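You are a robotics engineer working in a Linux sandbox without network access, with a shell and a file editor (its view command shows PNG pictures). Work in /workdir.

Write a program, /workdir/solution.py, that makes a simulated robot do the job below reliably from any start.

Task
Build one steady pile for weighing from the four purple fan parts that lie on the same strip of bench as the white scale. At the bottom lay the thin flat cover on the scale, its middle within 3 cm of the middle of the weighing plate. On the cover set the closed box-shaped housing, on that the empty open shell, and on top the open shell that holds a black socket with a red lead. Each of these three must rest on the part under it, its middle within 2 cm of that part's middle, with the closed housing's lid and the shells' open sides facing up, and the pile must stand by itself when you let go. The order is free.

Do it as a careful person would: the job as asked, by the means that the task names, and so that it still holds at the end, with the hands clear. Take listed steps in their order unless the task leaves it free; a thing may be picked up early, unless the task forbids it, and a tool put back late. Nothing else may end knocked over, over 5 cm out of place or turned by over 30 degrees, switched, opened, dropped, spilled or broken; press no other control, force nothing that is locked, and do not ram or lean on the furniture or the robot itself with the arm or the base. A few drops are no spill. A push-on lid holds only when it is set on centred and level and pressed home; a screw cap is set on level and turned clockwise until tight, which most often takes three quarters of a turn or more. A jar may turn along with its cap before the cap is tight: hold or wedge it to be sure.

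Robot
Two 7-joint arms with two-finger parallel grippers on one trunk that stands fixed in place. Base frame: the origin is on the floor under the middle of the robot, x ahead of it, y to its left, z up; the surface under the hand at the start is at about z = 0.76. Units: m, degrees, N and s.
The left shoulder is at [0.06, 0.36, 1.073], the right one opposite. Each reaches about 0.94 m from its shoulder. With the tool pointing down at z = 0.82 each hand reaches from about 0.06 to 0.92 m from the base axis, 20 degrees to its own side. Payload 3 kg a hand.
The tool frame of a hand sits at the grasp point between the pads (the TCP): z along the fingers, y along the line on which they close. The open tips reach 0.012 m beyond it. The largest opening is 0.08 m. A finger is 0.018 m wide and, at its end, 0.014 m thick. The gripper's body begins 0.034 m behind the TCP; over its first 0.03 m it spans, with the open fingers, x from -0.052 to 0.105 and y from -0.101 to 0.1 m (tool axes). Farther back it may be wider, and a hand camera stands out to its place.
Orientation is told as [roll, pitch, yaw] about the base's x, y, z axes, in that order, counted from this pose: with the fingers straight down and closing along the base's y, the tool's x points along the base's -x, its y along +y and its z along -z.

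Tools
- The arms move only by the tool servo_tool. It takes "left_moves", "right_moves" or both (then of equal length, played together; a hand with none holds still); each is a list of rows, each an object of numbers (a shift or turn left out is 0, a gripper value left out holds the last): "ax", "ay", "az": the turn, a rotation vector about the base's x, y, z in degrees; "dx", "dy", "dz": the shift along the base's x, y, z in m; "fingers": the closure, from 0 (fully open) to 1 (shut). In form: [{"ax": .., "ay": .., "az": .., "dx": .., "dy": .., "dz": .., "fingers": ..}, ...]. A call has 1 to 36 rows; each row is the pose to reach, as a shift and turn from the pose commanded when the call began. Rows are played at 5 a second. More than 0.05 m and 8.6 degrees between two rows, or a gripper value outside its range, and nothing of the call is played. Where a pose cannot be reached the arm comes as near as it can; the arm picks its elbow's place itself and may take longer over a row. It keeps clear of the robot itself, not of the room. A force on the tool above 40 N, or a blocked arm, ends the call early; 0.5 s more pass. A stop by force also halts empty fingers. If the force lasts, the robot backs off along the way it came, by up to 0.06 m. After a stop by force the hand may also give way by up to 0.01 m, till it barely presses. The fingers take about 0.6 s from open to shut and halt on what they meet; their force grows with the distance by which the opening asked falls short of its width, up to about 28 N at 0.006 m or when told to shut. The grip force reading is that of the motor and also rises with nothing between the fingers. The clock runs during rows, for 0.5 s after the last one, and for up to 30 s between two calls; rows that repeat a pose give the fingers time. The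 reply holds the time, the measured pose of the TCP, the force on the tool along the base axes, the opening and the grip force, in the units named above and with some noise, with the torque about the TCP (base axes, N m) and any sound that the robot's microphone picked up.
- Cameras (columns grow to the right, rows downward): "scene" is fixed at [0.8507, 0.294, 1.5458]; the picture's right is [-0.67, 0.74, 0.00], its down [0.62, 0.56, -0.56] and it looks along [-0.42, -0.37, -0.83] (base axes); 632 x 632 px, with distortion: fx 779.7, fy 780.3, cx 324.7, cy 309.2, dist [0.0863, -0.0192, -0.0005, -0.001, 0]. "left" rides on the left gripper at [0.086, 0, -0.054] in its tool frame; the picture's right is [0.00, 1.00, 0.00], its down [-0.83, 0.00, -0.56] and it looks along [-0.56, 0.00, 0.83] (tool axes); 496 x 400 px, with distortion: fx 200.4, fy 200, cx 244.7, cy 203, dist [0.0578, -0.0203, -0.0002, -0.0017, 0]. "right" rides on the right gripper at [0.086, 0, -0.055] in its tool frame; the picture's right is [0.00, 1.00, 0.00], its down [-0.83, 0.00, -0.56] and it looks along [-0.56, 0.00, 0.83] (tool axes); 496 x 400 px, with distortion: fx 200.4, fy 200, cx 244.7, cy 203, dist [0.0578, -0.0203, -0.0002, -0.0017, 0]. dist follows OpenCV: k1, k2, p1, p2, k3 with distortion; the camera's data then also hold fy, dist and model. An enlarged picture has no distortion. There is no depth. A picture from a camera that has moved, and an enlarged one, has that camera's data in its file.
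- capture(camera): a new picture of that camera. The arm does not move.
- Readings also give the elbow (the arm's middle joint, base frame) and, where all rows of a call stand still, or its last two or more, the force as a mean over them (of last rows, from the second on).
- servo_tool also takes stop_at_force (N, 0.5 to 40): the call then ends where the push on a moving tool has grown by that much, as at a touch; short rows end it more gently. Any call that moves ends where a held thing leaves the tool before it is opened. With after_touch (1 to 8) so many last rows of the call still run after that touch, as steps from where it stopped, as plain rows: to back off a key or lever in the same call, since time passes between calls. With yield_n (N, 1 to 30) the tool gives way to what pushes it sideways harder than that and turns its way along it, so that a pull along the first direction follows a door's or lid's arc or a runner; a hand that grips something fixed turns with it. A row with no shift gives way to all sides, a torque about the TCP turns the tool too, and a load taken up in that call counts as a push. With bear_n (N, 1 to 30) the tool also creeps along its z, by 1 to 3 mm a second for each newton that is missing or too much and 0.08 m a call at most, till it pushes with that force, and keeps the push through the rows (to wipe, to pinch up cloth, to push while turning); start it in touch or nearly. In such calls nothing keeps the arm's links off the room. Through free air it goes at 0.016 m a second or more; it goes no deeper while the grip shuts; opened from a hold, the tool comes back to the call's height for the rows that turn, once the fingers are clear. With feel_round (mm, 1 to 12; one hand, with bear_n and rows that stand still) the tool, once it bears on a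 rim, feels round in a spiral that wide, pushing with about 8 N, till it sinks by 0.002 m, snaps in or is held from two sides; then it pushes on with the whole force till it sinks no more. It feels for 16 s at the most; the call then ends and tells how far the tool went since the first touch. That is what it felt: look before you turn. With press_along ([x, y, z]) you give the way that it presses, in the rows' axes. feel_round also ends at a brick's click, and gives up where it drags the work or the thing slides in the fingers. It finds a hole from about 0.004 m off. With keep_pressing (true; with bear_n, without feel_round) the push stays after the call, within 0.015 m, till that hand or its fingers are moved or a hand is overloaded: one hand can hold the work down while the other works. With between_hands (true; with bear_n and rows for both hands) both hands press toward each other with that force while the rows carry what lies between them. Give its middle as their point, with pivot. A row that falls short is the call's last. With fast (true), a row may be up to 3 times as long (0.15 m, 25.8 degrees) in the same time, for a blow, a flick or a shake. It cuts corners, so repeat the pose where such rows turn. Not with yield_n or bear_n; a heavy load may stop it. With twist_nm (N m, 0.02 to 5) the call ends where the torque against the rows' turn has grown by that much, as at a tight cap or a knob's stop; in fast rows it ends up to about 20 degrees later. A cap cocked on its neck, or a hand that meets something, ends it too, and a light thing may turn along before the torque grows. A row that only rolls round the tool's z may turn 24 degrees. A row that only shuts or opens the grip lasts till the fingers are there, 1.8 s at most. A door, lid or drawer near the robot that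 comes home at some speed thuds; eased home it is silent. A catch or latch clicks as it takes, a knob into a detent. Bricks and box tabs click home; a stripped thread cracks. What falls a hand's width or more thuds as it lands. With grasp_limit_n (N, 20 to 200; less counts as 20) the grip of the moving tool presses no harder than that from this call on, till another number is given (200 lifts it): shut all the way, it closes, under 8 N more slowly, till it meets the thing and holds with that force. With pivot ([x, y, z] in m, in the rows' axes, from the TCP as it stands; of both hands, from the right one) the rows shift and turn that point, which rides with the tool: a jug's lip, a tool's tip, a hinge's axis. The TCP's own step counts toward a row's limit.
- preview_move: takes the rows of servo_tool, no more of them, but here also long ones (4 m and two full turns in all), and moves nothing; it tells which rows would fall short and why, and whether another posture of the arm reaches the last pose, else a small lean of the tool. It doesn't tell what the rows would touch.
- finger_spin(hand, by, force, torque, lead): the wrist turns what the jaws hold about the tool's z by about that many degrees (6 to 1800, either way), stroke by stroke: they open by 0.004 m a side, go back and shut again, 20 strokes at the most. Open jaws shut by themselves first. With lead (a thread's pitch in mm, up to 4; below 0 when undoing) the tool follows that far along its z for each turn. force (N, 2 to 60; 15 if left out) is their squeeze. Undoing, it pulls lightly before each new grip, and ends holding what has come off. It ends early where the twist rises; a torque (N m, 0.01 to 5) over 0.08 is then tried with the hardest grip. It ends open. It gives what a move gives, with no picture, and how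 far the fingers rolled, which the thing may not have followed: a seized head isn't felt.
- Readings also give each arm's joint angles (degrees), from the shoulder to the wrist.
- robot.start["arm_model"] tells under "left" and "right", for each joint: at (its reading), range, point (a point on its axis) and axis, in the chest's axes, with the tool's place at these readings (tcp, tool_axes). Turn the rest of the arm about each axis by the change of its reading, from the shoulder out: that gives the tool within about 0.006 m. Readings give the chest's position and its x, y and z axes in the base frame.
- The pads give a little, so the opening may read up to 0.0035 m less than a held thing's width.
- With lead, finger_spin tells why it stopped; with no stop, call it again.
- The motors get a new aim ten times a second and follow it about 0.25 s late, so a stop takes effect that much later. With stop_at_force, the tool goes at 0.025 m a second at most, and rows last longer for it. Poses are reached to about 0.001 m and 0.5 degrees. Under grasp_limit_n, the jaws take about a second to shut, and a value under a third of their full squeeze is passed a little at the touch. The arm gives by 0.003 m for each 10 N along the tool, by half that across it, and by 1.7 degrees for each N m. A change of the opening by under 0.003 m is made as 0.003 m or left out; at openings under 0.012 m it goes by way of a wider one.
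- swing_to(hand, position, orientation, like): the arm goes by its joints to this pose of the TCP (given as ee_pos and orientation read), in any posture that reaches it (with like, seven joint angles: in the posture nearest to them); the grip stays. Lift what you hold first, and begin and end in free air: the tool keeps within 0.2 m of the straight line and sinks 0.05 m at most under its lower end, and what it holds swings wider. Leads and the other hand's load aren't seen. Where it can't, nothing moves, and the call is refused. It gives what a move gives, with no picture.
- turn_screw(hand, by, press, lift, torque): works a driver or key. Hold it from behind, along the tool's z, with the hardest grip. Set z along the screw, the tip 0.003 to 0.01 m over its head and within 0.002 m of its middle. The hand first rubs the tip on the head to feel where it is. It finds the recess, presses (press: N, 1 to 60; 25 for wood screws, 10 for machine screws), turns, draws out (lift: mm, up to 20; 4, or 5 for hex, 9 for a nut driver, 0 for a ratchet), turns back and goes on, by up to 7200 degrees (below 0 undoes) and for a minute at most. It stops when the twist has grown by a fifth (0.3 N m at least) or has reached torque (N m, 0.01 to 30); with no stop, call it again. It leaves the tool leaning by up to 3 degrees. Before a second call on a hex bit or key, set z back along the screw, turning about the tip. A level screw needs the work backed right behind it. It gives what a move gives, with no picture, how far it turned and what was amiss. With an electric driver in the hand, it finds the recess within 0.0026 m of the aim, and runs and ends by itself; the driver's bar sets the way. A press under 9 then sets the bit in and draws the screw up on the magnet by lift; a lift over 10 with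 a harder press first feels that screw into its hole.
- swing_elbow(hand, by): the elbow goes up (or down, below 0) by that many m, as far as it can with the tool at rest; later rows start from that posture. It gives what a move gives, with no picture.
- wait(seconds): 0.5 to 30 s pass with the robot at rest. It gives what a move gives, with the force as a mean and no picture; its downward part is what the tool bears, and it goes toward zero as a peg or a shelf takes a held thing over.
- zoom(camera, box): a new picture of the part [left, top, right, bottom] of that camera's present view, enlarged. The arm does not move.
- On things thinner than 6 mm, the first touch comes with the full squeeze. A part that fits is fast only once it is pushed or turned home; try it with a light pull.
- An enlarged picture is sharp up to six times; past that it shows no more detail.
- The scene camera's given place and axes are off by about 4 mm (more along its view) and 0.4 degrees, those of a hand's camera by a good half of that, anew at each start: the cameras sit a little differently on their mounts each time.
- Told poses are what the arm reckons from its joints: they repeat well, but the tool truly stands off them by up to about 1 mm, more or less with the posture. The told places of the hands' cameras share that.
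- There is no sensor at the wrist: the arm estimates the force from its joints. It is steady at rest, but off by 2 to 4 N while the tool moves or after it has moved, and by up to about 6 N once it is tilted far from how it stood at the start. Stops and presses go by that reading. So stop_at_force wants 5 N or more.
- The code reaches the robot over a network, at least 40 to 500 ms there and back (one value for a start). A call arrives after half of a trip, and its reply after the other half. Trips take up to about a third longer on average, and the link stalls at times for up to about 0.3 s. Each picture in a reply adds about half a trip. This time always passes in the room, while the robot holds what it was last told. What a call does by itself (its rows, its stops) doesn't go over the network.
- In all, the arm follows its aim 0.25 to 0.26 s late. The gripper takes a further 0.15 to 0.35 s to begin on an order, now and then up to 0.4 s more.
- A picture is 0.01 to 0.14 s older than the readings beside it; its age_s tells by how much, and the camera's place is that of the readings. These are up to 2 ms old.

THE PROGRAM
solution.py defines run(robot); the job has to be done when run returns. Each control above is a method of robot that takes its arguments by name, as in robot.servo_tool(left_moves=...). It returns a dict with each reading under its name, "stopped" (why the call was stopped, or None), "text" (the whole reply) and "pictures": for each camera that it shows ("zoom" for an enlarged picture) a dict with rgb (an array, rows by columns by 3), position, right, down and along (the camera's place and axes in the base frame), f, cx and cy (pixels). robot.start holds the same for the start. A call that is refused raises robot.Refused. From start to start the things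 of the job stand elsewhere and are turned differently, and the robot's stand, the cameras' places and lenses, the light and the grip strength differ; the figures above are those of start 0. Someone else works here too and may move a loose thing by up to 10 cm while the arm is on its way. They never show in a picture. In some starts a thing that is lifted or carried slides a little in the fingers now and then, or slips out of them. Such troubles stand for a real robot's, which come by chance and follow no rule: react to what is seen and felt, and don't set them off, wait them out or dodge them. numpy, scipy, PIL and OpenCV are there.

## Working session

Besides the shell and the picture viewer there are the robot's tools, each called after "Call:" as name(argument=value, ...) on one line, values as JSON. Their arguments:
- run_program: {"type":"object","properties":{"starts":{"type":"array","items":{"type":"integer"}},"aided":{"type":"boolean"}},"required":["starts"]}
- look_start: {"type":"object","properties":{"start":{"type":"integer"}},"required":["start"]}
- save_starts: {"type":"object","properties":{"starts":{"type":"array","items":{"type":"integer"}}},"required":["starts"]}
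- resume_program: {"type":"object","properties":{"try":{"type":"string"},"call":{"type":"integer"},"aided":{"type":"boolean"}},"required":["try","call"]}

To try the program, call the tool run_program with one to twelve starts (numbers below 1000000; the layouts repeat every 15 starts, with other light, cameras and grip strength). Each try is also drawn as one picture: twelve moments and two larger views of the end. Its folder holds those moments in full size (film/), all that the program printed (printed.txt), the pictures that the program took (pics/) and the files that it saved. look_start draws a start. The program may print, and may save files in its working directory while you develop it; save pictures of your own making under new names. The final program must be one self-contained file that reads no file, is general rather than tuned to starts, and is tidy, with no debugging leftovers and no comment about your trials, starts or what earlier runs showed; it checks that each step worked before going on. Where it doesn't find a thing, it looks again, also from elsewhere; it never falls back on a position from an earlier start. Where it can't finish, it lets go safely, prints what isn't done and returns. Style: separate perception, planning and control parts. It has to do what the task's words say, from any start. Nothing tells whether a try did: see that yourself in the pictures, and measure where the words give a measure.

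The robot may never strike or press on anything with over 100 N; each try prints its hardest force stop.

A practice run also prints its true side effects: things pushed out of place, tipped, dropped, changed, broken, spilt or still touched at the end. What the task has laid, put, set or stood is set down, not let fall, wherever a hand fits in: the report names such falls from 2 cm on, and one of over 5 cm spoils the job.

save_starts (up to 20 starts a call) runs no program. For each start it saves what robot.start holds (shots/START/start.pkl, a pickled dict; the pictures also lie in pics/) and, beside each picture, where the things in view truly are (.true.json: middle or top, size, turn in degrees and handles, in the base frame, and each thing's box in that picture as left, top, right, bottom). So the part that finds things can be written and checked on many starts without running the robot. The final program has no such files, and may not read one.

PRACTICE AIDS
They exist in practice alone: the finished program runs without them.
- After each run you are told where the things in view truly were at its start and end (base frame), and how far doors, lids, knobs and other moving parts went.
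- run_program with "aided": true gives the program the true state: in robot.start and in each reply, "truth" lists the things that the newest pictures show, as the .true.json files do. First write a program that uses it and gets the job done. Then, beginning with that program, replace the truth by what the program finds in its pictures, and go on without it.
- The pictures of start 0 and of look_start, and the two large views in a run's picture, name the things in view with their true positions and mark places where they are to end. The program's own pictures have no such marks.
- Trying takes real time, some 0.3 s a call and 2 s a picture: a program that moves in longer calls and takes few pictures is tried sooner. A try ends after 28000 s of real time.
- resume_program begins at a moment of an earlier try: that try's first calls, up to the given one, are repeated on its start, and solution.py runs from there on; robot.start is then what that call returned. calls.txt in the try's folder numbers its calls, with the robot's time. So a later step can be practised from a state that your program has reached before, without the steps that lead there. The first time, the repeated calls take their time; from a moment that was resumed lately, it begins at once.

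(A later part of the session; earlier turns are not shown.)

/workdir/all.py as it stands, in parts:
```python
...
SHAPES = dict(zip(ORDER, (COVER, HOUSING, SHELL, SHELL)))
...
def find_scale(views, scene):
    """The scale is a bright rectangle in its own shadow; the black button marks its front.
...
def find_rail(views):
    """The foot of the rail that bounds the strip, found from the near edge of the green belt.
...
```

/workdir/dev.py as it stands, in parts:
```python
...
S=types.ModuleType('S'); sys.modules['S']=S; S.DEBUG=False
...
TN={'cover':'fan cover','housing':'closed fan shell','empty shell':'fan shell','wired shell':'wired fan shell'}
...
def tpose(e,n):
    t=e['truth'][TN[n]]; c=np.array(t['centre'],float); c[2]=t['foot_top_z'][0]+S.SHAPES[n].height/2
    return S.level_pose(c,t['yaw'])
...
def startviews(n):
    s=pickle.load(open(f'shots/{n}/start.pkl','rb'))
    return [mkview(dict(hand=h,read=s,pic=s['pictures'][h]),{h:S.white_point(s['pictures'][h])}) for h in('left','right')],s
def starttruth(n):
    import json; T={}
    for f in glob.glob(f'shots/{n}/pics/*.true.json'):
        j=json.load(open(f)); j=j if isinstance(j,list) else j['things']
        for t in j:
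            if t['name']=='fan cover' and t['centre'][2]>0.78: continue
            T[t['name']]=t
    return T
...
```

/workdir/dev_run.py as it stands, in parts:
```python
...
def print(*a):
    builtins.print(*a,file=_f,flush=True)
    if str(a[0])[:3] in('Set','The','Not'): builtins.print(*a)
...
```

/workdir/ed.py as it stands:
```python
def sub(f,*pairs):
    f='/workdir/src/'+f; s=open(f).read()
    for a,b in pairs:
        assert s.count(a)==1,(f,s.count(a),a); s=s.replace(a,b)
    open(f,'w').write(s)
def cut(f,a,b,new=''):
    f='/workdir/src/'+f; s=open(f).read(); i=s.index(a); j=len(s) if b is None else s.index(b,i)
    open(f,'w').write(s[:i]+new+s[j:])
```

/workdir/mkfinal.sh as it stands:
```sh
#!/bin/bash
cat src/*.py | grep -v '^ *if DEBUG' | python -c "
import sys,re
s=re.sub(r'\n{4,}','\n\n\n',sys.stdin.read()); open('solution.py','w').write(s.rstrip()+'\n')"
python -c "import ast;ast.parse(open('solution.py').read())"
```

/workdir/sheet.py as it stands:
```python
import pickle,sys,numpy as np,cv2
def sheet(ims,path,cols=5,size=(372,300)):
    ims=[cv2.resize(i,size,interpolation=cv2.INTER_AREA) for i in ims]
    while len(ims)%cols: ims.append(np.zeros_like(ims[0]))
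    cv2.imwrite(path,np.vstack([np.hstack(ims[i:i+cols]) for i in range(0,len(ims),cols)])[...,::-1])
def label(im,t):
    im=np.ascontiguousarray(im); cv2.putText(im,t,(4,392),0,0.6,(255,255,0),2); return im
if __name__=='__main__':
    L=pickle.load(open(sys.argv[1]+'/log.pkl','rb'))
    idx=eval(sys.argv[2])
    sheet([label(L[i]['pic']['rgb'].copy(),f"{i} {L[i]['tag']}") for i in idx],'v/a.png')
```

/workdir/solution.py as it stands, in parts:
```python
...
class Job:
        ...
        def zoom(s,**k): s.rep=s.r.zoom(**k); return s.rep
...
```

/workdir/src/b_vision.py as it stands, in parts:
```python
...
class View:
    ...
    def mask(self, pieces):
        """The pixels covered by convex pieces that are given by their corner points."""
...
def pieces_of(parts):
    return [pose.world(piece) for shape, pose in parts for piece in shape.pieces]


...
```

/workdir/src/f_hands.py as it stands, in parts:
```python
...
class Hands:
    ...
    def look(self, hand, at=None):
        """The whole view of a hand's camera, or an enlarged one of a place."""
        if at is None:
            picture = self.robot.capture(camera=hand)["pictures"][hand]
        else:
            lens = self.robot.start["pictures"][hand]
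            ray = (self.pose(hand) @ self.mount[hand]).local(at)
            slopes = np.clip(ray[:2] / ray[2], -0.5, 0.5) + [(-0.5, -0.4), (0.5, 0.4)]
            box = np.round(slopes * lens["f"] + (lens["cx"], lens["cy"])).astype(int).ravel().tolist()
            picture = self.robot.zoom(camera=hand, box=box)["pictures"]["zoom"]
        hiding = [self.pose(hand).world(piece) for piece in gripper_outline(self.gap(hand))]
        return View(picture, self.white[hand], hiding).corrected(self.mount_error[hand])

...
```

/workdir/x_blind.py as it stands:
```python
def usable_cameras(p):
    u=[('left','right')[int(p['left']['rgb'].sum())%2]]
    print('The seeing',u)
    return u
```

Call:
run_program(starts=[42,57,36,40,54,46], aided=true)

```text
start 42: the program ran to its end; ended at 255 s after 105 calls; force stops 0; side effects: none; picture: runs/033_start42/film.png
truly, at the start (base frame, m): fan cover middle [0.653, 0.284, 0.763], turned 90.0 degrees; kitchen scale pan top [0.662, 0.0, 0.778], turned 90.0 degrees; closed fan shell middle [0.735, -0.17, 0.774], turned 90.0 degrees; fan shell middle [0.735, 0.17, 0.774], turned 90.0 degrees; fan cover middle [0.735, -0.171, 0.79], turned 90.0 degrees; wired fan shell middle [0.635, -0.26, 0.774], turned 90.0 degrees; socket lead middle [0.636, -0.262, 0.779], turned to -80.0 degrees (shut 0.0, open 105.0); charging socket middle [0.635, -0.236, 0.766], turned 90.0 degrees; small button middle [0.649, -0.24, 0.764], turned 90.0 degrees; belt speed dial middle [0.664, 0.465, 0.827], turned to 0.0 degrees (shut -60.0, open 60.0); belt direction switch middle [0.734, 0.462, 0.827], turned to 0.0 degrees (shut 0.0, open 60.0); marker pen middle [0.715, -0.42, 0.769], turned 90.0 degrees; kitchen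 scale middle [0.68, 0.0, 0.769], turned 90.0 degrees; belt mains switch middle [0.734, 0.528, 0.827], turned to 60.0 degrees (shut 0.0, open 60.0); belt stop button middle [0.668, 0.575, 0.825], slid to -0.0 (shut 0.0, open 0.004); kitchen scale tare button middle [0.766, 0.055, 0.779], slid to -0.0 (shut 0.0, open 0.002)
truly, at the end (base frame, m): fan cover middle [0.662, 0.001, 0.781], turned 0.0 degrees; kitchen scale pan top [0.662, 0.0, 0.778], turned 90.0 degrees; closed fan shell middle [0.661, 0.001, 0.798], turned 180.0 degrees; fan shell middle [0.662, 0.002, 0.831], turned 180.0 degrees; fan cover middle [0.662, 0.001, 0.814], turned 180.0 degrees; wired fan shell middle [0.661, 0.002, 0.858], turned 89.0 degrees; charging socket middle [0.662, 0.026, 0.85], turned 89.0 degrees; small button middle [0.675, 0.022, 0.848], turned 89.0 degrees; socket lead middle [0.662, 0.0, 0.863], turned to -80.1 degrees (shut 0.0, open 105.0); belt speed dial middle [0.664, 0.465, 0.827], turned to 0.0 degrees (shut -60.0, open 60.0); belt stop button middle [0.668, 0.575, 0.825], slid to -0.0 (shut 0.0, open 0.004); belt direction switch middle [0.734, 0.462, 0.827], turned to 0.0 degrees (shut 0.0, open 60.0); belt mains switch middle [0.734, 0.528, 0.827], turned to 60.0 degrees (shut 0.0, open 60.0); belt start button middle [0.668, 0.625, 0.825], slid to -0.0 (shut 0.0, open 0.004); kitchen scale middle [0.68, 0.0, 0.769], turned 90.0 degrees; kitchen scale tare button middle [0.766, 0.055, 0.779], slid to -0.0 (shut 0.0, open 0.002)
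truly, parts that move: socket lead turns from 0 (shut) to 105 (open) degrees: -80 at the start, -80.1 to -80 on the way, -80.1 at the end; belt speed dial turns from -60 (shut) to 60 (open) degrees: 0 at the start, 0 to 0 on the way, 0 at the end; belt direction switch turns from 0 (shut) to 60 (open) degrees: 0 at the start, 0 to 0 on the way, 0 at the end; belt mains switch turns from 0 (shut) to 60 (open) degrees: 60 at the start, 60 to 60 on the way, 60 at the end; belt stop button slides from 0 (shut) to 4 (open) mm: -0 at the start, -0 to -0 on the way, -0 at the end; kitchen scale tare button slides from 0 (shut) to 2 (open) mm: -0 at the start, -0 to -0 on the way, -0 at the end; belt start button slides from 0 (shut) to 4 (open) mm: -0 at the start, -0 to -0 on the way, -0 at the end
The seeing ['right']
The pile stands on the scale.

start 57: the program ran to its end; ended at 229 s after 105 calls; force stops 0; side effects: none; picture: runs/033_start57/film.png
truly, at the start (base frame, m): fan cover middle [0.653, 0.284, 0.763], turned 90.0 degrees; kitchen scale pan top [0.662, 0.0, 0.778], turned 90.0 degrees; closed fan shell middle [0.735, -0.17, 0.774], turned 90.0 degrees; fan shell middle [0.735, 0.17, 0.774], turned 90.0 degrees; fan cover middle [0.735, -0.171, 0.79], turned 90.0 degrees; wired fan shell middle [0.635, -0.26, 0.774], turned 90.0 degrees; socket lead middle [0.636, -0.262, 0.779], turned to -80.0 degrees (shut 0.0, open 105.0); charging socket middle [0.635, -0.236, 0.766], turned 90.0 degrees; small button middle [0.649, -0.24, 0.764], turned 90.0 degrees; belt speed dial middle [0.664, 0.465, 0.827], turned to 0.0 degrees (shut -60.0, open 60.0); belt direction switch middle [0.734, 0.462, 0.827], turned to 0.0 degrees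 (shut 0.0, open 60.0); belt mains switch middle [0.734, 0.528, 0.827], turned to 60.0 degrees (shut 0.0, open 60.0); marker pen middle [0.715, -0.42, 0.769], turned 90.0 degrees; kitchen scale middle [0.68, 0.0, 0.769], turned 90.0 degrees; belt stop button middle [0.668, 0.575, 0.825], slid to -0.0 (shut 0.0, open 0.004); kitchen scale tare button middle [0.766, 0.055, 0.779], slid to -0.0 (shut 0.0, open 0.002)
truly, at the end (base frame, m): fan cover middle [0.667, 0.003, 0.781], turned 0.0 degrees; kitchen scale pan top [0.662, 0.0, 0.778], turned 90.0 degrees; closed fan shell middle [0.666, 0.003, 0.798], turned -180.0 degrees; fan shell middle [0.667, 0.003, 0.831], turned 180.0 degrees; fan cover middle [0.667, 0.003, 0.814], turned -180.0 degrees; wired fan shell middle [0.666, 0.004, 0.858], turned 89.0 degrees; charging socket middle [0.667, 0.027, 0.85], turned 89.0 degrees; small button middle [0.681, 0.023, 0.848], turned 89.0 degrees; socket lead middle [0.667, 0.001, 0.863], turned to -80.1 degrees (shut 0.0, open 105.0); belt speed dial middle [0.664, 0.465, 0.827], turned to 0.0 degrees (shut -60.0, open 60.0); belt stop button middle [0.668, 0.575, 0.825], slid to -0.0 (shut 0.0, open 0.004); belt direction switch middle [0.734, 0.462, 0.827], turned to 0.0 degrees (shut 0.0, open 60.0); belt mains switch middle [0.734, 0.528, 0.827], turned to 60.0 degrees (shut 0.0, open 60.0); belt start button middle [0.668, 0.625, 0.825], slid to -0.0 (shut 0.0, open 0.004); kitchen scale middle [0.68, 0.0, 0.769], turned 90.0 degrees; kitchen scale tare button middle [0.766, 0.055, 0.779], slid to -0.0 (shut 0.0, open 0.002)
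truly, parts that move: socket lead turns from 0 (shut) to 105 (open) degrees: -80 at the start, -80.1 to -80 on the way, -80.1 at the end; belt speed dial turns from -60 (shut) to 60 (open) degrees: 0 at the start, 0 to 0 on the way, 0 at the end; belt direction switch turns from 0 (shut) to 60 (open) degrees: 0 at the start, 0 to 0 on the way, 0 at the end; belt mains switch turns from 0 (shut) to 60 (open) degrees: 60 at the start, 60 to 60 on the way, 60 at the end; belt stop button slides from 0 (shut) to 4 (open) mm: -0 at the start, -0 to -0 on the way, -0 at the end; kitchen scale tare button slides from 0 (shut) to 2 (open) mm: -0 at the start, -0 to -0 on the way, -0 at the end; belt start button slides from 0 (shut) to 4 (open) mm: -0 at the start, -0 to -0 on the way, -0 at the end
The seeing ['right']
The pile stands on the scale.

start 36: the program ran to its end; ended at 243 s after 104 calls; force stops 0; side effects: none; picture: runs/033_start36/film.png
truly, at the start (base frame, m): fan cover middle [0.496, 0.15, 0.763], turned 90.0 degrees; kitchen scale pan top [0.562, 0.0, 0.778], turned 90.0 degrees; closed fan shell middle [0.635, -0.17, 0.774], turned 90.0 degrees; fan shell middle [0.635, 0.17, 0.774], turned 90.0 degrees; fan cover middle [0.635, -0.171, 0.79], turned 90.0 degrees; wired fan shell middle [0.535, -0.26, 0.774], turned 90.0 degrees; socket lead middle [0.536, -0.262, 0.779], turned to -80.0 degrees (shut 0.0, open 105.0); charging socket middle [0.535, -0.236, 0.766], turned 90.0 degrees; small button middle [0.549, -0.24, 0.764], turned 90.0 degrees; marker pen middle [0.615, -0.42, 0.769], turned 90.0 degrees; kitchen scale tare button middle [0.666, 0.055, 0.779], slid to -0.0 (shut 0.0, open 0.002); kitchen scale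 middle [0.58, 0.0, 0.769], turned 90.0 degrees; belt speed dial middle [0.564, 0.465, 0.827], turned to 0.0 degrees (shut -60.0, open 60.0); belt direction switch middle [0.634, 0.462, 0.827], turned to 0.0 degrees (shut 0.0, open 60.0); belt mains switch middle [0.634, 0.528, 0.827], turned to 60.0 degrees (shut 0.0, open 60.0)
truly, at the end (base frame, m): fan cover middle [0.564, 0.003, 0.781], turned 0.0 degrees; kitchen scale pan top [0.562, 0.0, 0.778], turned 90.0 degrees; closed fan shell middle [0.563, 0.003, 0.798], turned -179.0 degrees; fan shell middle [0.565, 0.005, 0.831], turned -179.0 degrees; fan cover middle [0.565, 0.003, 0.814], turned -179.0 degrees; wired fan shell middle [0.563, 0.005, 0.858], turned 92.0 degrees; socket lead middle [0.564, 0.002, 0.863], turned to -80.1 degrees (shut 0.0, open 105.0); charging socket middle [0.562, 0.028, 0.85], turned 92.0 degrees; small button middle [0.576, 0.025, 0.848], turned 92.0 degrees; kitchen scale middle [0.58, 0.0, 0.769], turned 90.0 degrees; marker pen middle [0.615, -0.42, 0.769], turned 90.0 degrees; kitchen scale tare button middle [0.666, 0.055, 0.779], slid to -0.0 (shut 0.0, open 0.002)
truly, parts that move: socket lead turns from 0 (shut) to 105 (open) degrees: -80 at the start, -80.1 to -80 on the way, -80.1 at the end; kitchen scale tare button slides from 0 (shut) to 2 (open) mm: -0 at the start, -0 to -0 on the way, -0 at the end; belt speed dial turns from -60 (shut) to 60 (open) degrees: 0 at the start, 0 to 0 on the way, 0 at the end; belt direction switch turns from 0 (shut) to 60 (open) degrees: 0 at the start, 0 to 0 on the way, 0 at the end; belt mains switch turns from 0 (shut) to 60 (open) degrees: 60 at the start, 60 to 60 on the way, 60 at the end
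The seeing ['left']
The pile stands on the scale.

start 40: the program ran to its end; ended at 233 s after 105 calls; force stops 0; side effects: none; picture: runs/033_start40/film.png
truly, at the start (base frame, m): fan cover middle [0.52, 0.122, 0.763], turned 90.0 degrees; kitchen scale pan top [0.612, -0.05, 0.778], turned 90.0 degrees; closed fan shell middle [0.685, -0.22, 0.774], turned 90.0 degrees; fan shell middle [0.685, 0.12, 0.774], turned 90.0 degrees; fan cover middle [0.685, -0.221, 0.79], turned 90.0 degrees; wired fan shell middle [0.585, -0.31, 0.774], turned 90.0 degrees; socket lead middle [0.586, -0.312, 0.779], turned to -80.0 degrees (shut 0.0, open 105.0); charging socket middle [0.585, -0.286, 0.766], turned 90.0 degrees; small button middle [0.599, -0.29, 0.764], turned 90.0 degrees; marker pen middle [0.665, -0.47, 0.769], turned 90.0 degrees; belt speed dial middle [0.614, 0.415, 0.827], turned to 0.0 degrees (shut -60.0, open 60.0); kitchen scale middle [0.63, -0.05, 0.769], turned 90.0 degrees; kitchen scale tare button middle [0.716, 0.005, 0.779], slid to -0.0 (shut 0.0, open 0.002); belt direction switch middle [0.684, 0.412, 0.827], turned to 0.0 degrees (shut 0.0, open 60.0); belt mains switch middle [0.684, 0.478, 0.827], turned to 60.0 degrees (shut 0.0, open 60.0); belt stop button middle [0.618, 0.525, 0.825], slid to -0.0 (shut 0.0, open 0.004)
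truly, at the end (base frame, m): fan cover middle [0.614, -0.052, 0.781], turned -180.0 degrees; kitchen scale pan top [0.612, -0.05, 0.778], turned 90.0 degrees; closed fan shell middle [0.613, -0.053, 0.798], turned -180.0 degrees; fan shell middle [0.614, -0.054, 0.831], turned -179.0 degrees; fan cover middle [0.614, -0.053, 0.814], turned -180.0 degrees; wired fan shell middle [0.613, -0.055, 0.858], turned 92.0 degrees; charging socket middle [0.613, -0.032, 0.85], turned 92.0 degrees; small button middle [0.626, -0.035, 0.848], turned 92.0 degrees; socket lead middle [0.614, -0.058, 0.863], turned to -80.1 degrees (shut 0.0, open 105.0); belt speed dial middle [0.614, 0.415, 0.827], turned to 0.0 degrees (shut -60.0, open 60.0); belt stop button middle [0.618, 0.525, 0.825], slid to -0.0 (shut 0.0, open 0.004); belt mains switch middle [0.684, 0.478, 0.827], turned to 60.0 degrees (shut 0.0, open 60.0); belt direction switch middle [0.684, 0.412, 0.827], turned to 0.0 degrees (shut 0.0, open 60.0); belt start button middle [0.618, 0.575, 0.825], slid to -0.0 (shut 0.0, open 0.004); kitchen scale tare button middle [0.716, 0.005, 0.779], slid to -0.0 (shut 0.0, open 0.002); kitchen scale middle [0.63, -0.05, 0.769], turned 90.0 degrees
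truly, parts that move: socket lead turns from 0 (shut) to 105 (open) degrees: -80 at the start, -80.1 to -80 on the way, -80.1 at the end; belt speed dial turns from -60 (shut) to 60 (open) degrees: 0 at the start, 0 to 0 on the way, 0 at the end; kitchen scale tare button slides from 0 (shut) to 2 (open) mm: -0 at the start, -0 to -0 on the way, -0 at the end; belt direction switch turns from 0 (shut) to 60 (open) degrees: 0 at the start, 0 to 0 on the way, 0 at the end; belt mains switch turns from 0 (shut) to 60 (open) degrees: 60 at the start, 60 to 60 on the way, 60 at the end; belt stop button slides from 0 (shut) to 4 (open) mm: -0 at the start, -0 to -0 on the way, -0 at the end; belt start button slides from 0 (shut) to 4 (open) mm: -0 at the start, -0 to -0 on the way, -0 at the end
The seeing ['right']
The pile stands on the scale.

start 54: the program ran to its end; ended at 229 s after 106 calls; force stops 0; side effects: none; picture: runs/033_start54/film.png
truly, at the start (base frame, m): fan cover middle [0.584, 0.304, 0.763], turned 90.0 degrees; kitchen scale pan top [0.612, 0.0, 0.778], turned 90.0 degrees; closed fan shell middle [0.685, -0.17, 0.774], turned 90.0 degrees; fan shell middle [0.685, 0.17, 0.774], turned 90.0 degrees; fan cover middle [0.685, -0.171, 0.79], turned 90.0 degrees; wired fan shell middle [0.585, -0.26, 0.774], turned 90.0 degrees; charging socket middle [0.585, -0.236, 0.766], turned 90.0 degrees; socket lead middle [0.586, -0.262, 0.779], turned to -80.0 degrees (shut 0.0, open 105.0); small button middle [0.599, -0.24, 0.764], turned 90.0 degrees; kitchen scale middle [0.63, 0.0, 0.769], turned 90.0 degrees; kitchen scale tare button middle [0.716, 0.055, 0.779], slid to -0.0 (shut 0.0, open 0.002); marker pen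 middle [0.665, -0.42, 0.769], turned 90.0 degrees; belt speed dial middle [0.614, 0.465, 0.827], turned to 0.0 degrees (shut -60.0, open 60.0); belt direction switch middle [0.684, 0.462, 0.827], turned to 0.0 degrees (shut 0.0, open 60.0)
truly, at the end (base frame, m): fan cover middle [0.618, 0.001, 0.781], turned 0.0 degrees; kitchen scale pan top [0.612, 0.0, 0.778], turned 90.0 degrees; closed fan shell middle [0.619, -0.001, 0.798], turned -180.0 degrees; fan shell middle [0.619, -0.002, 0.831], turned -179.0 degrees; fan cover middle [0.62, -0.001, 0.814], turned -180.0 degrees; wired fan shell middle [0.62, -0.003, 0.858], turned 91.0 degrees; charging socket middle [0.62, 0.02, 0.85], turned 91.0 degrees; small button middle [0.633, 0.017, 0.848], turned 91.0 degrees; socket lead middle [0.621, -0.005, 0.863], turned to -80.1 degrees (shut 0.0, open 105.0); belt speed dial middle [0.614, 0.465, 0.827], turned to 0.0 degrees (shut -60.0, open 60.0); belt stop button middle [0.618, 0.575, 0.825], slid to -0.0 (shut 0.0, open 0.004); belt mains switch middle [0.684, 0.528, 0.827], turned to 60.0 degrees (shut 0.0, open 60.0); belt direction switch middle [0.684, 0.462, 0.827], turned to 0.0 degrees (shut 0.0, open 60.0); belt start button middle [0.618, 0.625, 0.825], slid to -0.0 (shut 0.0, open 0.004); kitchen scale tare button middle [0.716, 0.055, 0.779], slid to -0.0 (shut 0.0, open 0.002); kitchen scale middle [0.63, 0.0, 0.769], turned 90.0 degrees
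truly, parts that move: socket lead turns from 0 (shut) to 105 (open) degrees: -80 at the start, -80.1 to -80 on the way, -80.1 at the end; kitchen scale tare button slides from 0 (shut) to 2 (open) mm: -0 at the start, -0 to -0 on the way, -0 at the end; belt speed dial turns from -60 (shut) to 60 (open) degrees: 0 at the start, 0 to 0 on the way, 0 at the end; belt direction switch turns from 0 (shut) to 60 (open) degrees: 0 at the start, 0 to 0 on the way, 0 at the end; belt mains switch turns from 0 (shut) to 60 (open) degrees: 60 at the start, 60 to 60 on the way, 60 at the end; belt stop button slides from 0 (shut) to 4 (open) mm: -0 at the start, -0 to -0 on the way, -0 at the end; belt start button slides from 0 (shut) to 4 (open) mm: -0 at the start, -0 to -0 on the way, -0 at the end
The seeing ['right']
The pile stands on the scale.

start 46: the program ran to its end; ended at 274 s after 125 calls; force stops 0; side effects: none; picture: runs/033_start46/film.png
truly, at the start (base frame, m): fan cover middle [0.513, 0.145, 0.763], turned 90.0 degrees; kitchen scale pan top [0.612, -0.05, 0.778], turned 90.0 degrees; closed fan shell middle [0.685, -0.22, 0.774], turned 90.0 degrees; fan shell middle [0.685, 0.12, 0.774], turned 90.0 degrees; fan cover middle [0.685, -0.221, 0.79], turned 90.0 degrees; wired fan shell middle [0.585, -0.31, 0.774], turned 90.0 degrees; socket lead middle [0.586, -0.312, 0.779], turned to -80.0 degrees (shut 0.0, open 105.0); charging socket middle [0.585, -0.286, 0.766], turned 90.0 degrees; small button middle [0.599, -0.29, 0.764], turned 90.0 degrees; marker pen middle [0.665, -0.47, 0.769], turned 90.0 degrees; belt speed dial middle [0.614, 0.415, 0.827], turned to 0.0 degrees (shut -60.0, open 60.0); kitchen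 scale middle [0.63, -0.05, 0.769], turned 90.0 degrees; kitchen scale tare button middle [0.716, 0.005, 0.779], slid to -0.0 (shut 0.0, open 0.002); belt direction switch middle [0.684, 0.412, 0.827], turned to 0.0 degrees (shut 0.0, open 60.0); belt mains switch middle [0.684, 0.478, 0.827], turned to 60.0 degrees (shut 0.0, open 60.0); belt stop button middle [0.618, 0.525, 0.825], slid to -0.0 (shut 0.0, open 0.004)
truly, at the end (base frame, m): fan cover middle [0.613, -0.047, 0.781], turned 0.0 degrees; kitchen scale pan top [0.612, -0.05, 0.778], turned 90.0 degrees; closed fan shell middle [0.613, -0.047, 0.798], turned -180.0 degrees; fan shell middle [0.614, -0.045, 0.831], turned 0.0 degrees; fan cover middle [0.614, -0.047, 0.814], turned -180.0 degrees; wired fan shell middle [0.613, -0.044, 0.858], turned 90.0 degrees; charging socket middle [0.613, -0.021, 0.85], turned 90.0 degrees; small button middle [0.627, -0.025, 0.848], turned 90.0 degrees; socket lead middle [0.614, -0.047, 0.863], turned to -80.1 degrees (shut 0.0, open 105.0); belt speed dial middle [0.614, 0.415, 0.827], turned to 0.0 degrees (shut -60.0, open 60.0); belt stop button middle [0.618, 0.525, 0.825], slid to -0.0 (shut 0.0, open 0.004); belt mains switch middle [0.684, 0.478, 0.827], turned to 60.0 degrees (shut 0.0, open 60.0); belt direction switch middle [0.684, 0.412, 0.827], turned to 0.0 degrees (shut 0.0, open 60.0); kitchen scale tare button middle [0.716, 0.005, 0.779], slid to -0.0 (shut 0.0, open 0.002); kitchen scale middle [0.63, -0.05, 0.769], turned 90.0 degrees
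truly, parts that move: socket lead turns from 0 (shut) to 105 (open) degrees: -80 at the start, -80.1 to -80 on the way, -80.1 at the end; belt speed dial turns from -60 (shut) to 60 (open) degrees: 0 at the start, 0 to 0 on the way, 0 at the end; kitchen scale tare button slides from 0 (shut) to 2 (open) mm: -0 at the start, -0 to -0 on the way, -0 at the end; belt direction switch turns from 0 (shut) to 60 (open) degrees: 0 at the start, 0 to 0 on the way, 0 at the end; belt mains switch turns from 0 (shut) to 60 (open) degrees: 60 at the start, 60 to 60 on the way, 60 at the end; belt stop button slides from 0 (shut) to 4 (open) mm: -0 at the start, -0 to -0 on the way, -0 at the end
The seeing ['right']
Setback: the grip on the empty shell failed
The pile stands on the scale.
```

```bash
cd /workdir; cat > t15.py <<'E'
from dev import *
import os
from multiprocessing import Pool
cv2.setNumThreads(1)
def job(n):
    vs,s=startviews(n); T=starttruth(n)
    use=S.usable_cameras({h:s['pictures'][h] for h in S.SIDE})
    parts={k:(S.SHAPES[k],tpose(dict(truth=T),k)) for k in S.ORDER if TN[k] in T}
    out=[]
    for v,h in zip(vs,S.SIDE):
        if h not in use: continue
        allm=S.ndimage.binary_dilation(v.mask(S.pieces_of(parts.values())),iterations=6)
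        ins=[]
        for k,p in parts.items():
            if (p[1].t[1]>-0.05)!=(h=='left'): continue
            m=S.ndimage.binary_erosion(v.mask(S.pieces_of([p])),iterations=3)&v.seen
            if m.sum()>80: ins.append(v.evidence[m].mean())
        ring=S.ndimage.binary_dilation(allm,iterations=12)&~allm&v.seen
        out.append((n,h,min(ins,default=1),(v.evidence[ring]>0).mean(),v.evidence[ring].mean()))
    vs=[v for v,h in zip(vs,S.SIDE) if h in use]
    sc=S.find_scale(vs,None); rail=S.find_rail(vs)
    e=None if sc is None else np.linalg.norm(sc.t[:2]-T['kitchen scale']['centre'][:2])*1000
    return out,(n,e,None if rail is None else round((rail.t[0]-T['kitchen scale']['centre'][0])*1000))
if __name__=='__main__':
    R=Pool(2).map(job,sorted(map(int,os.listdir('shots'))))
    O=sum((r[0] for r in R),[])
    f=lambda l:[(o[0],o[1][0],*[round(float(x),2) for x in o[2:]]) for o in l]
    print('inside',f(sorted(O,key=lambda o:o[2])[:6]),np.median([o[2] for o in O]))
    print('false',f(sorted(O,key=lambda o:-o[3])[:5]))
    print('weak',f(sorted(O,key=lambda o:-o[4])[:5]))
    E=[r[1] for r in R]; print([e for e in E if e[1] is None or e[1]>12 or e[2] is None]); print(np.percentile([e[1] for e in E if e[1]],[50,90,100]),np.percentile([e[2] for e in E if e[2]],[0,50,100]))
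E
OMP_NUM_THREADS=1 python t15.py
```

```text
multiprocessing.pool.RemoteTraceback: 
"""
Traceback (most recent call last):
  File "/workdir/t15.py", line 22, in job
    e=None if sc is None else np.linalg.norm(sc.t[:2]-T['kitchen scale']['centre'][:2])*1000
                                                      ~^^^^^^^^^^^^^^^^^
KeyError: 'kitchen scale'
"""

The above exception was the direct cause of the following exception:

Traceback (most recent call last):
  File "/workdir/t15.py", line 25, in <module>
    R=Pool(2).map(job,sorted(map(int,os.listdir('shots'))))
KeyError: 'kitchen scale'
```

```bash
cd /workdir; sed -i "s/    vs,s=startviews(n); T=starttruth(n)/    vs,s=startviews(n); T=starttruth(n)\n    for m in range(n%15,35,15): T=starttruth(m)|T/" t15.py; OMP_NUM_THREADS=1 python t15.py 2>\&1 | tail -8
```

```text
inside [(267, 'l', 0.39, 0.0, -0.87), (258, 'l', 0.43, 0.0, -0.87), (215, 'r', 0.5, 0.0, -0.98), (0, 'l', 0.53, 0.0, -0.99), (14, 'l', 0.53, 0.0, -0.99), (222, 'l', 0.55, 0.0, -0.88)] 0.9277978
false [(236, 'r', 0.87, 0.01, -0.99), (205, 'r', 0.89, 0.0, -0.94), (269, 'l', 0.79, 0.0, -0.99), (0, 'l', 0.53, 0.0, -0.99), (0, 'r', 0.7, 0.0, -0.99)]
weak [(228, 'l', 0.99, 0.0, -0.53), (237, 'l', 0.94, 0.0, -0.59), (252, 'l', 1.0, 0.0, -0.64), (228, 'r', 0.93, 0.0, -0.72), (8, 'r', 0.95, 0.0, -0.73)]
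[(7, None, 167), (10, None, 171), (210, None, 171), (219, None, 162), (224, None, 163), (228, None, 168), (236, None, 165), (270, None, 163), (275, None, 166)]
[ 2.5  5.5 11.2] [160. 167. 176.]
```

```bash
cd /workdir; cat > t16.py <<'E'
from dev import *
S.DEBUG=1
for n in (7,10,210,219,224,228,236,270,275):
    print(n,end=''); S.find_scale(startviews(n)[0],None)
E
python t16.py; cat runs/0{27,32,33}*/dbg.txt | grep "scale 0" | awk '{print $2}' | sort | uniq -c | head -12; for d in runs/0{27,32,33}*; do grep -m1 "scale 0" $d/dbg.txt; done | sort | head -30 | tr -d '\n'
```

```text
7   scale 0.61 [0.0, 0.01]
10   scale 0.62 [0.01, 0.0]
210   scale 0.53 [0.02, 0.0]
219   scale 0.54 [0.04, 0.01]
224   scale 0.43 [0.02, 0.01]
228   scale 0.55 [0.0, 0.03]
236   scale 0.59 [0.03, 0.0]
270   scale 0.57 [0.01, 0.0]
275   scale 0.49 [0.0, 0.02]
      1 0.32
      2 0.33
      2 0.34
      8 0.35
      5 0.36
      6 0.37
      2 0.39
      1 0.4
      1 0.43
      2 0.46
      3 0.51
      3 0.54
   scale 0.46 [0.51, 0.01]   scale 0.51 [0.47, 0.02]   scale 0.51 [0.52, 0.01]   scale 0.55 [0.36, 0.01]   scale 0.57 [0.53, 0.0]   scale 0.58 [0.45, 0.01]   scale 0.59 [0.57, 0.01]   scale 0.6 [0.48, 0.02]   scale 0.6 [0.52, 0.01]   scale 0.6 [0.57, 0.02]   scale 0.61 [0.42, 0.01]   scale 0.62 [0.39, 0.0]   scale 0.62 [0.46, 0.01]   scale 0.62 [0.46, 0.01]   scale 0.62 [0.49, 0.01]   scale 0.63 [0.55, 0.0]   scale 0.64 [0.55, 0.01]   scale 0.66 [0.48, 0.01]   scale 0.66 [0.57, 0.01]   scale 0.66 [0.6, 0.01]   scale 0.67 [0.57, 0.01]   scale 0.69 [0.52, 0.01]   scale 0.7 [0.59, 0.01]   scale 0.71 [0.49, 0.02]
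```

```bash
cd /workdir; cp -r src bak/src7; ./mkfinal.sh; wc -l solution.py; awk 'length>100{print FILENAME": "FNR": "length}' solution.py; grep -n -i "debug\|pickle\|open(\|truth\|print(" solution.py; python - <<'E'
import ast,re,collections
src=open('solution.py').read(); t=ast.parse(src)
words=collections.Counter(re.findall(r'[A-Za-z_]\w*',src))
for n in ast.walk(t):
    if isinstance(n,(ast.FunctionDef,ast.ClassDef)) and words[n.name]<2: print('unused def',n.name)
    if isinstance(n,ast.Name) and isinstance(n.ctx,ast.Store) and words[n.id]<2: print('unused name',n.id)
    if isinstance(n,ast.alias) and words[n.asname or n.name]<2: print('unused import',n.name)
    if isinstance(n,ast.FunctionDef):
        loads={m.id for m in ast.walk(n) if isinstance(m,ast.Name) and isinstance(m.ctx,ast.Load)}
        st={m.id for m in ast.walk(n) if isinstance(m,ast.Name) and isinstance(m.ctx,ast.Store)}|{a.arg for a in n.args.args}
        u=st-loads-{'_','self'}
        if u: print(n.name,u)
E
sed -n '/^LOOKOUTS/,/^class Job/p' solution.py
```

```text
1427 solution.py
solution.py: 1044: 102
1409:        print("Not done: " + (", ".join(f"laying the {name}" for name in left) or "the last check"))
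1419:                print("The pile stands on the scale.")
1423:            print(f"Setback: {setback}")
unused def __matmul__
LOOKOUTS = ({}, dict(aside=0.3, back=0.0, z=1.08), dict(aside=0.2, back=-0.03, z=1.0, yaw=-70),
            dict(aside=0.2, back=0.1, z=1.12, yaw=30))
HANDS_APART = 0.33
MOST_INSPECTIONS = 7
MOST_ROUNDS = 30
MOST_SETBACKS_IN_A_ROW = 8


def other_hand(hand):
    return "right" if hand == "left" else "left"


class Surveyor:
    """Takes the hands' cameras round the bench and keeps the scene up to date."""

    def __init__(self, hands):
        self.hands = hands
        self.scene = None
        self.calibrated = set()

    @property
    def middle(self):
        return self.scene.plate[:2] if self.scene else WORKSPACE_MIDDLE

    def lookout(self, hand, aside=0.17, back=0.03, z=0.99, yaw=0):
        return tool_pose([*self.middle + (-back, SIDE[hand] * aside), z], SIDE[hand] * yaw)

    def go_over(self, hand, pose):
        """Bring an empty hand to a pose at travelling height, with the other out of the way."""
        other, pose = other_hand(hand), within_reach(hand, pose)
        crossing = max(SIDE[other] * (pose.t[1] - self.middle[1]), 0)
        for each in SIDE:
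            self.hands.rise(each, TRAVEL_Z)
        self.hands.move_toward({other: self.lookout(other, HANDS_APART + crossing, z=1.05, yaw=-30),
                                hand: pose.at_height(max(pose.t[2], TRAVEL_Z))})

    def eye_for(self, hand):
        """A hand whose camera is overexposed has the other hand do its looking."""
        return hand if hand in self.hands.seeing else other_hand(hand)

    def overview(self, **place):
        """Two views, one from either side of the scale."""
        for hand in SIDE:
            self.hands.rise(hand, TRAVEL_Z)
        self.hands.move_toward({hand: self.lookout(hand, **place) for hand in SIDE}, gap=WIDEST_GAP)
        for hand in SIDE:
            self.hands.restore_posture(hand)
        views = [self.hands.look(hand) for hand in self.hands.seeing]
        for hand in SIDE.keys() - self.hands.seeing:
            self.go_over(self.eye_for(hand), self.lookout(hand, **place))
            views.append(self.hands.look(self.eye_for(hand)))
        return views

    def survey(self):
        """Find all four parts. What is not where it was is searched for, from further
        lookouts if need be."""
        for place in LOOKOUTS:
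            views = self.overview(**place)
            scale = find_scale(views, self.scene)
            rail = self.scene.rail if self.scene else find_rail(views)
            if scale is None or rail is None:
                missing = ["scale"]
                continue
            self.scene = self.scene or Scene(scale, rail)
            follow(views, self.scene, scale)
            self.search(views)
            if self.scene.missing == ["cover"] and place:
                infer_hidden_cover(self.scene)
            missing = self.scene.missing
            if not missing:
                return self.scene
        self.start_afresh()
        raise Setback("could not find the " + " and the ".join(missing))

    def start_afresh(self):
        """A part that cannot be found may have been taken for another, so all that lie apart
        from the pile are to be inspected again."""
        self.calibrated.clear()
        if self.scene:
            self.scene.parts = {name: pose for name, pose in self.scene.parts.items()
                                if self.scene.is_near_plate(pose.t)}

    def search(self, views):
        """Inspect the purple patches that no known part accounts for, the largest first."""
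        allowed = np.ones(GRID.shape[:2], bool)
        for _ in range(MOST_INSPECTIONS):
            patch = self.scene.missing and stray_purple(views, self.scene, allowed)
            if not patch:
                return
            if not self.inspect(patch.t):
                allowed &= ~cells_near(patch.t, 0.06)

    def inspect(self, spot):
        """Look at a spot closely from three sides and add the part there to the scene."""
        hands, scene = self.hands, self.scene
        hand, views = self.eye_for(hand_for(scene, spot)), []
        for yaw in (-95, 0, min(95, inward_yaw_limit(hand, spot) - 8)):
            self.go_over(hand, hands.viewpoint(hand, spot, yaw * SIDE[hand]))
            views.append(hands.look(hand, at=spot))
        if hand not in self.calibrated and not scene.is_near_plate(spot):
            views = self.calibrate(hand, views, spot)
        slack = 0 if hand in self.calibrated else MOST_MOUNT_ERROR
        name, pose = identify(views, scene, spot, slack)
        pose = pose and confirm(views, scene, name, pose)
        if pose is None:
            return False
        if pose.tilt < 1 and not scene.is_near_plate(pose.t) and scene.on_strip(pose.t, 0.075):
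            scene.free_places.append(pose)
        scene.parts[name] = pose
        return True

    def calibrate(self, hand, views, spot):
        """Learn where a camera truly sits. Returns its views, corrected if that worked."""
        error = find_mount_error(views, self.scene, spot)
        if error is None:
            return views
        self.calibrated.add(hand)
        self.hands.mount_error[hand] += error
        return [view.corrected(error) for view in views]

    def check(self, hand, name):
        """See from close by that a part is still there. Returns its refined pose. A hand that
        cannot see is left to what it feels and to the opening of its grip."""
        expected = self.scene.parts[name]
        if hand not in self.hands.seeing:
            return expected
        pose = confirm([self.hands.look(hand)], self.scene, name, expected)
        if pose and np.linalg.norm(pose.t - expected.t) < 0.01 and pose.angle_to(expected) < 15:
            return pose
        del self.scene.parts[name]
        raise Setback(f"the {name} is not where it was")


class Job:
```

```bash
cd /workdir; python - <<'E'
from ed import *
sub('f_hands.py',('''            box = np.round(slopes * lens["f"] + (lens["cx"], lens["cy"])).astype(int).ravel().tolist()
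            picture = self.robot.zoom(camera=hand, box=box)["pictures"]["zoom"]
''','''            box = np.round(slopes * lens["f"] + (lens["cx"], lens["cy"])).astype(int)
            picture = self.robot.zoom(camera=hand, box=box.ravel().tolist())["pictures"]["zoom"]
'''))
E
./mkfinal.sh; awk 'length>100{print FILENAME": "FNR": "length}' solution.py; md5sum solution.py
```

```text
2688705e1892239368aac5b10b4c56b0  solution.py
```

Call:
run_program(starts=[300,301,302,303,304,305,306,307,308,309,310,311], aided=false)

```text
start 300: the program ran to its end; ended at 278 s after 117 calls; force stops 0; side effects: none; picture: runs/034_start300/film.png
truly, at the start (base frame, m): fan cover middle [0.541, 0.236, 0.763], turned 90.0 degrees; kitchen scale pan top [0.562, 0.0, 0.778], turned 90.0 degrees; closed fan shell middle [0.635, -0.17, 0.774], turned 90.0 degrees; fan shell middle [0.635, 0.17, 0.774], turned 90.0 degrees; fan cover middle [0.635, -0.171, 0.79], turned 90.0 degrees; wired fan shell middle [0.535, -0.26, 0.774], turned 90.0 degrees; belt speed dial middle [0.564, 0.465, 0.827], turned to 0.0 degrees (shut -60.0, open 60.0); belt direction switch middle [0.634, 0.462, 0.827], turned to 0.0 degrees (shut 0.0, open 60.0); socket lead middle [0.536, -0.262, 0.779], turned to -80.0 degrees (shut 0.0, open 105.0); small button middle [0.549, -0.24, 0.764], turned 90.0 degrees; charging socket middle [0.535, -0.236, 0.766], turned 90.0 degrees; kitchen scale tare button middle [0.666, 0.055, 0.779], slid to -0.0 (shut 0.0, open 0.002); belt mains switch middle [0.634, 0.528, 0.827], turned to 60.0 degrees (shut 0.0, open 60.0); kitchen scale middle [0.58, 0.0, 0.769], turned 90.0 degrees; marker pen middle [0.615, -0.42, 0.769], turned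 90.0 degrees; belt stop button middle [0.568, 0.575, 0.825], slid to -0.0 (shut 0.0, open 0.004)
truly, at the end (base frame, m): fan cover middle [0.562, -0.001, 0.781], turned 0.0 degrees; kitchen scale pan top [0.562, 0.0, 0.778], turned 90.0 degrees; closed fan shell middle [0.561, -0.003, 0.798], turned -180.0 degrees; fan shell middle [0.561, -0.004, 0.831], turned -180.0 degrees; fan cover middle [0.562, -0.003, 0.814], turned -180.0 degrees; wired fan shell middle [0.562, -0.006, 0.858], turned 90.0 degrees; charging socket middle [0.562, 0.018, 0.85], turned 90.0 degrees; socket lead middle [0.563, -0.008, 0.863], turned to -80.1 degrees (shut 0.0, open 105.0); small button middle [0.576, 0.014, 0.848], turned 90.0 degrees; kitchen scale tare button middle [0.666, 0.055, 0.779], slid to -0.0 (shut 0.0, open 0.002); kitchen scale middle [0.58, 0.0, 0.769], turned 90.0 degrees; belt speed dial middle [0.564, 0.465, 0.827], turned to 0.0 degrees (shut -60.0, open 60.0); marker pen middle [0.615, -0.42, 0.769], turned 90.0 degrees; belt direction switch middle [0.634, 0.462, 0.827], turned to 0.0 degrees (shut 0.0, open 60.0); belt mains switch middle [0.634, 0.528, 0.827], turned to 60.0 degrees (shut 0.0, open 60.0)
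truly, parts that move: belt speed dial turns from -60 (shut) to 60 (open) degrees: 0 at the start, 0 to 0 on the way, 0 at the end; belt direction switch turns from 0 (shut) to 60 (open) degrees: 0 at the start, 0 to 0 on the way, 0 at the end; socket lead turns from 0 (shut) to 105 (open) degrees: -80 at the start, -80.1 to -80 on the way, -80.1 at the end; kitchen scale tare button slides from 0 (shut) to 2 (open) mm: -0 at the start, -0 to -0 on the way, -0 at the end; belt mains switch turns from 0 (shut) to 60 (open) degrees: 60 at the start, 60 to 60 on the way, 60 at the end; belt stop button slides from 0 (shut) to 4 (open) mm: -0 at the start, -0 to -0 on the way, -0 at the end
Setback: the empty shell is not where it was
The pile stands on the scale.

start 301: the program ran to its end; ended at 223 s after 103 calls; force stops 0; side effects: none; picture: runs/034_start301/film.png
truly, at the start (base frame, m): fan cover middle [0.513, 0.145, 0.763], turned 90.0 degrees; kitchen scale pan top [0.612, -0.05, 0.778], turned 90.0 degrees; closed fan shell middle [0.685, -0.22, 0.774], turned 90.0 degrees; fan shell middle [0.685, 0.12, 0.774], turned 90.0 degrees; fan cover middle [0.685, -0.221, 0.79], turned 90.0 degrees; wired fan shell middle [0.585, -0.31, 0.774], turned 90.0 degrees; socket lead middle [0.586, -0.312, 0.779], turned to -80.0 degrees (shut 0.0, open 105.0); kitchen scale tare button middle [0.716, 0.005, 0.779], slid to -0.0 (shut 0.0, open 0.002); charging socket middle [0.585, -0.286, 0.766], turned 90.0 degrees; small button middle [0.599, -0.29, 0.764], turned 90.0 degrees; belt speed dial middle [0.614, 0.415, 0.827], turned to 0.0 degrees (shut -60.0, open 60.0); belt direction switch middle [0.684, 0.412, 0.827], turned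 to 0.0 degrees (shut 0.0, open 60.0); kitchen scale middle [0.63, -0.05, 0.769], turned 90.0 degrees; belt mains switch middle [0.684, 0.478, 0.827], turned to 60.0 degrees (shut 0.0, open 60.0); marker pen middle [0.665, -0.47, 0.769], turned 90.0 degrees
truly, at the end (base frame, m): fan cover middle [0.613, -0.05, 0.781], turned 0.0 degrees; kitchen scale pan top [0.612, -0.05, 0.778], turned 90.0 degrees; closed fan shell middle [0.613, -0.051, 0.798], turned -180.0 degrees; fan shell middle [0.612, -0.051, 0.831], turned -180.0 degrees; fan cover middle [0.614, -0.051, 0.814], turned -180.0 degrees; wired fan shell middle [0.611, -0.053, 0.858], turned 90.0 degrees; charging socket middle [0.611, -0.029, 0.85], turned 90.0 degrees; socket lead middle [0.612, -0.055, 0.863], turned to -80.1 degrees (shut 0.0, open 105.0); small button middle [0.625, -0.033, 0.848], turned 90.0 degrees; kitchen scale tare button middle [0.716, 0.005, 0.779], slid to -0.0 (shut 0.0, open 0.002); kitchen scale middle [0.63, -0.05, 0.769], turned 90.0 degrees; belt speed dial middle [0.614, 0.415, 0.827], turned to 0.0 degrees (shut -60.0, open 60.0); marker pen middle [0.665, -0.47, 0.769], turned 90.0 degrees; belt direction switch middle [0.684, 0.412, 0.827], turned to 0.0 degrees (shut 0.0, open 60.0); belt mains switch middle [0.684, 0.478, 0.827], turned to 60.0 degrees (shut 0.0, open 60.0)
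truly, parts that move: socket lead turns from 0 (shut) to 105 (open) degrees: -80 at the start, -80.1 to -80 on the way, -80.1 at the end; kitchen scale tare button slides from 0 (shut) to 2 (open) mm: -0 at the start, -0 to -0 on the way, -0 at the end; belt speed dial turns from -60 (shut) to 60 (open) degrees: 0 at the start, 0 to 0 on the way, 0 at the end; belt direction switch turns from 0 (shut) to 60 (open) degrees: 0 at the start, 0 to 0 on the way, 0 at the end; belt mains switch turns from 0 (shut) to 60 (open) degrees: 60 at the start, 60 to 60 on the way, 60 at the end
The pile stands on the scale.

start 302: the program ran to its end; ended at 236 s after 101 calls; force stops 0; side effects: none; picture: runs/034_start302/film.png
truly, at the start (base frame, m): fan cover middle [0.562, 0.143, 0.763], turned 90.0 degrees; kitchen scale pan top [0.662, -0.05, 0.778], turned 90.0 degrees; closed fan shell middle [0.735, -0.22, 0.774], turned 90.0 degrees; fan shell middle [0.735, 0.12, 0.774], turned 90.0 degrees; fan cover middle [0.735, -0.221, 0.79], turned 90.0 degrees; wired fan shell middle [0.635, -0.31, 0.774], turned 90.0 degrees; socket lead middle [0.636, -0.312, 0.779], turned to -80.0 degrees (shut 0.0, open 105.0); charging socket middle [0.635, -0.286, 0.766], turned 90.0 degrees; small button middle [0.649, -0.29, 0.764], turned 90.0 degrees; kitchen scale middle [0.68, -0.05, 0.769], turned 90.0 degrees; marker pen middle [0.715, -0.47, 0.769], turned 90.0 degrees; belt speed dial middle [0.664, 0.415, 0.827], turned to 0.0 degrees (shut -60.0, open 60.0); kitchen scale tare button middle [0.766, 0.005, 0.779], slid to -0.0 (shut 0.0, open 0.002); belt direction switch middle [0.734, 0.412, 0.827], turned to 0.0 degrees (shut 0.0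, open 60.0); belt mains switch middle [0.734, 0.478, 0.827], turned to 60.0 degrees (shut 0.0, open 60.0); belt stop button middle [0.668, 0.525, 0.825], slid to -0.0 (shut 0.0, open 0.004)
truly, at the end (base frame, m): fan cover middle [0.666, -0.047, 0.781], turned 0.0 degrees; kitchen scale pan top [0.662, -0.05, 0.778], turned 90.0 degrees; closed fan shell middle [0.665, -0.048, 0.798], turned 180.0 degrees; fan shell middle [0.666, -0.047, 0.831], turned 180.0 degrees; fan cover middle [0.666, -0.048, 0.814], turned 180.0 degrees; wired fan shell middle [0.665, -0.048, 0.858], turned 90.0 degrees; charging socket middle [0.665, -0.024, 0.85], turned 90.0 degrees; small button middle [0.679, -0.028, 0.848], turned 90.0 degrees; socket lead middle [0.666, -0.05, 0.863], turned to -80.1 degrees (shut 0.0, open 105.0); kitchen scale tare button middle [0.766, 0.005, 0.779], slid to -0.0 (shut 0.0, open 0.002); kitchen scale middle [0.68, -0.05, 0.769], turned 90.0 degrees; belt speed dial middle [0.664, 0.415, 0.827], turned to 0.0 degrees (shut -60.0, open 60.0); marker pen middle [0.715, -0.47, 0.769], turned 90.0 degrees; belt direction switch middle [0.734, 0.412, 0.827], turned to 0.0 degrees (shut 0.0, open 60.0); belt mains switch middle [0.734, 0.478, 0.827], turned to 60.0 degrees (shut 0.0, open 60.0); belt stop button middle [0.668, 0.525, 0.825], slid to -0.0 (shut 0.0, open 0.004)
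truly, parts that move: socket lead turns from 0 (shut) to 105 (open) degrees: -80 at the start, -80.1 to -80 on the way, -80.1 at the end; belt speed dial turns from -60 (shut) to 60 (open) degrees: 0 at the start, 0 to 0 on the way, 0 at the end; kitchen scale tare button slides from 0 (shut) to 2 (open) mm: -0 at the start, -0 to -0 on the way, -0 at the end; belt direction switch turns from 0 (shut) to 60 (open) degrees: 0 at the start, 0 to 0 on the way, 0 at the end; belt mains switch turns from 0 (shut) to 60 (open) degrees: 60 at the start, 60 to 60 on the way, 60 at the end; belt stop button slides from 0 (shut) to 4 (open) mm: -0 at the start, -0 to -0 on the way, -0 at the end; belt start button slides from 0 (shut) to 4 (open) mm: -0 at the start, -0 to -0 on the way, -0 at the end
The pile stands on the scale.

start 303: the program ran to its end; ended at 213 s after 102 calls; force stops 0; side effects: none; picture: runs/034_start303/film.png
truly, at the start (base frame, m): fan cover middle [0.663, 0.137, 0.763], turned 90.0 degrees; kitchen scale pan top [0.662, -0.1, 0.778], turned 90.0 degrees; closed fan shell middle [0.735, -0.27, 0.774], turned 90.0 degrees; fan shell middle [0.735, 0.07, 0.774], turned 90.0 degrees; fan cover middle [0.735, -0.271, 0.79], turned 90.0 degrees; wired fan shell middle [0.635, -0.36, 0.774], turned 90.0 degrees; socket lead middle [0.636, -0.362, 0.779], turned to -80.0 degrees (shut 0.0, open 105.0); charging socket middle [0.635, -0.336, 0.766], turned 90.0 degrees; belt speed dial middle [0.664, 0.365, 0.827], turned to 0.0 degrees (shut -60.0, open 60.0); kitchen scale middle [0.68, -0.1, 0.769], turned 90.0 degrees; belt direction switch middle [0.734, 0.362, 0.827], turned to 0.0 degrees (shut 0.0, open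 60.0); kitchen scale tare button middle [0.766, -0.045, 0.779], slid to -0.0 (shut 0.0, open 0.002); marker pen middle [0.715, -0.52, 0.769], turned 90.0 degrees; belt mains switch middle [0.734, 0.428, 0.827], turned to 60.0 degrees (shut 0.0, open 60.0); belt stop button middle [0.668, 0.475, 0.825], slid to -0.0 (shut 0.0, open 0.004)
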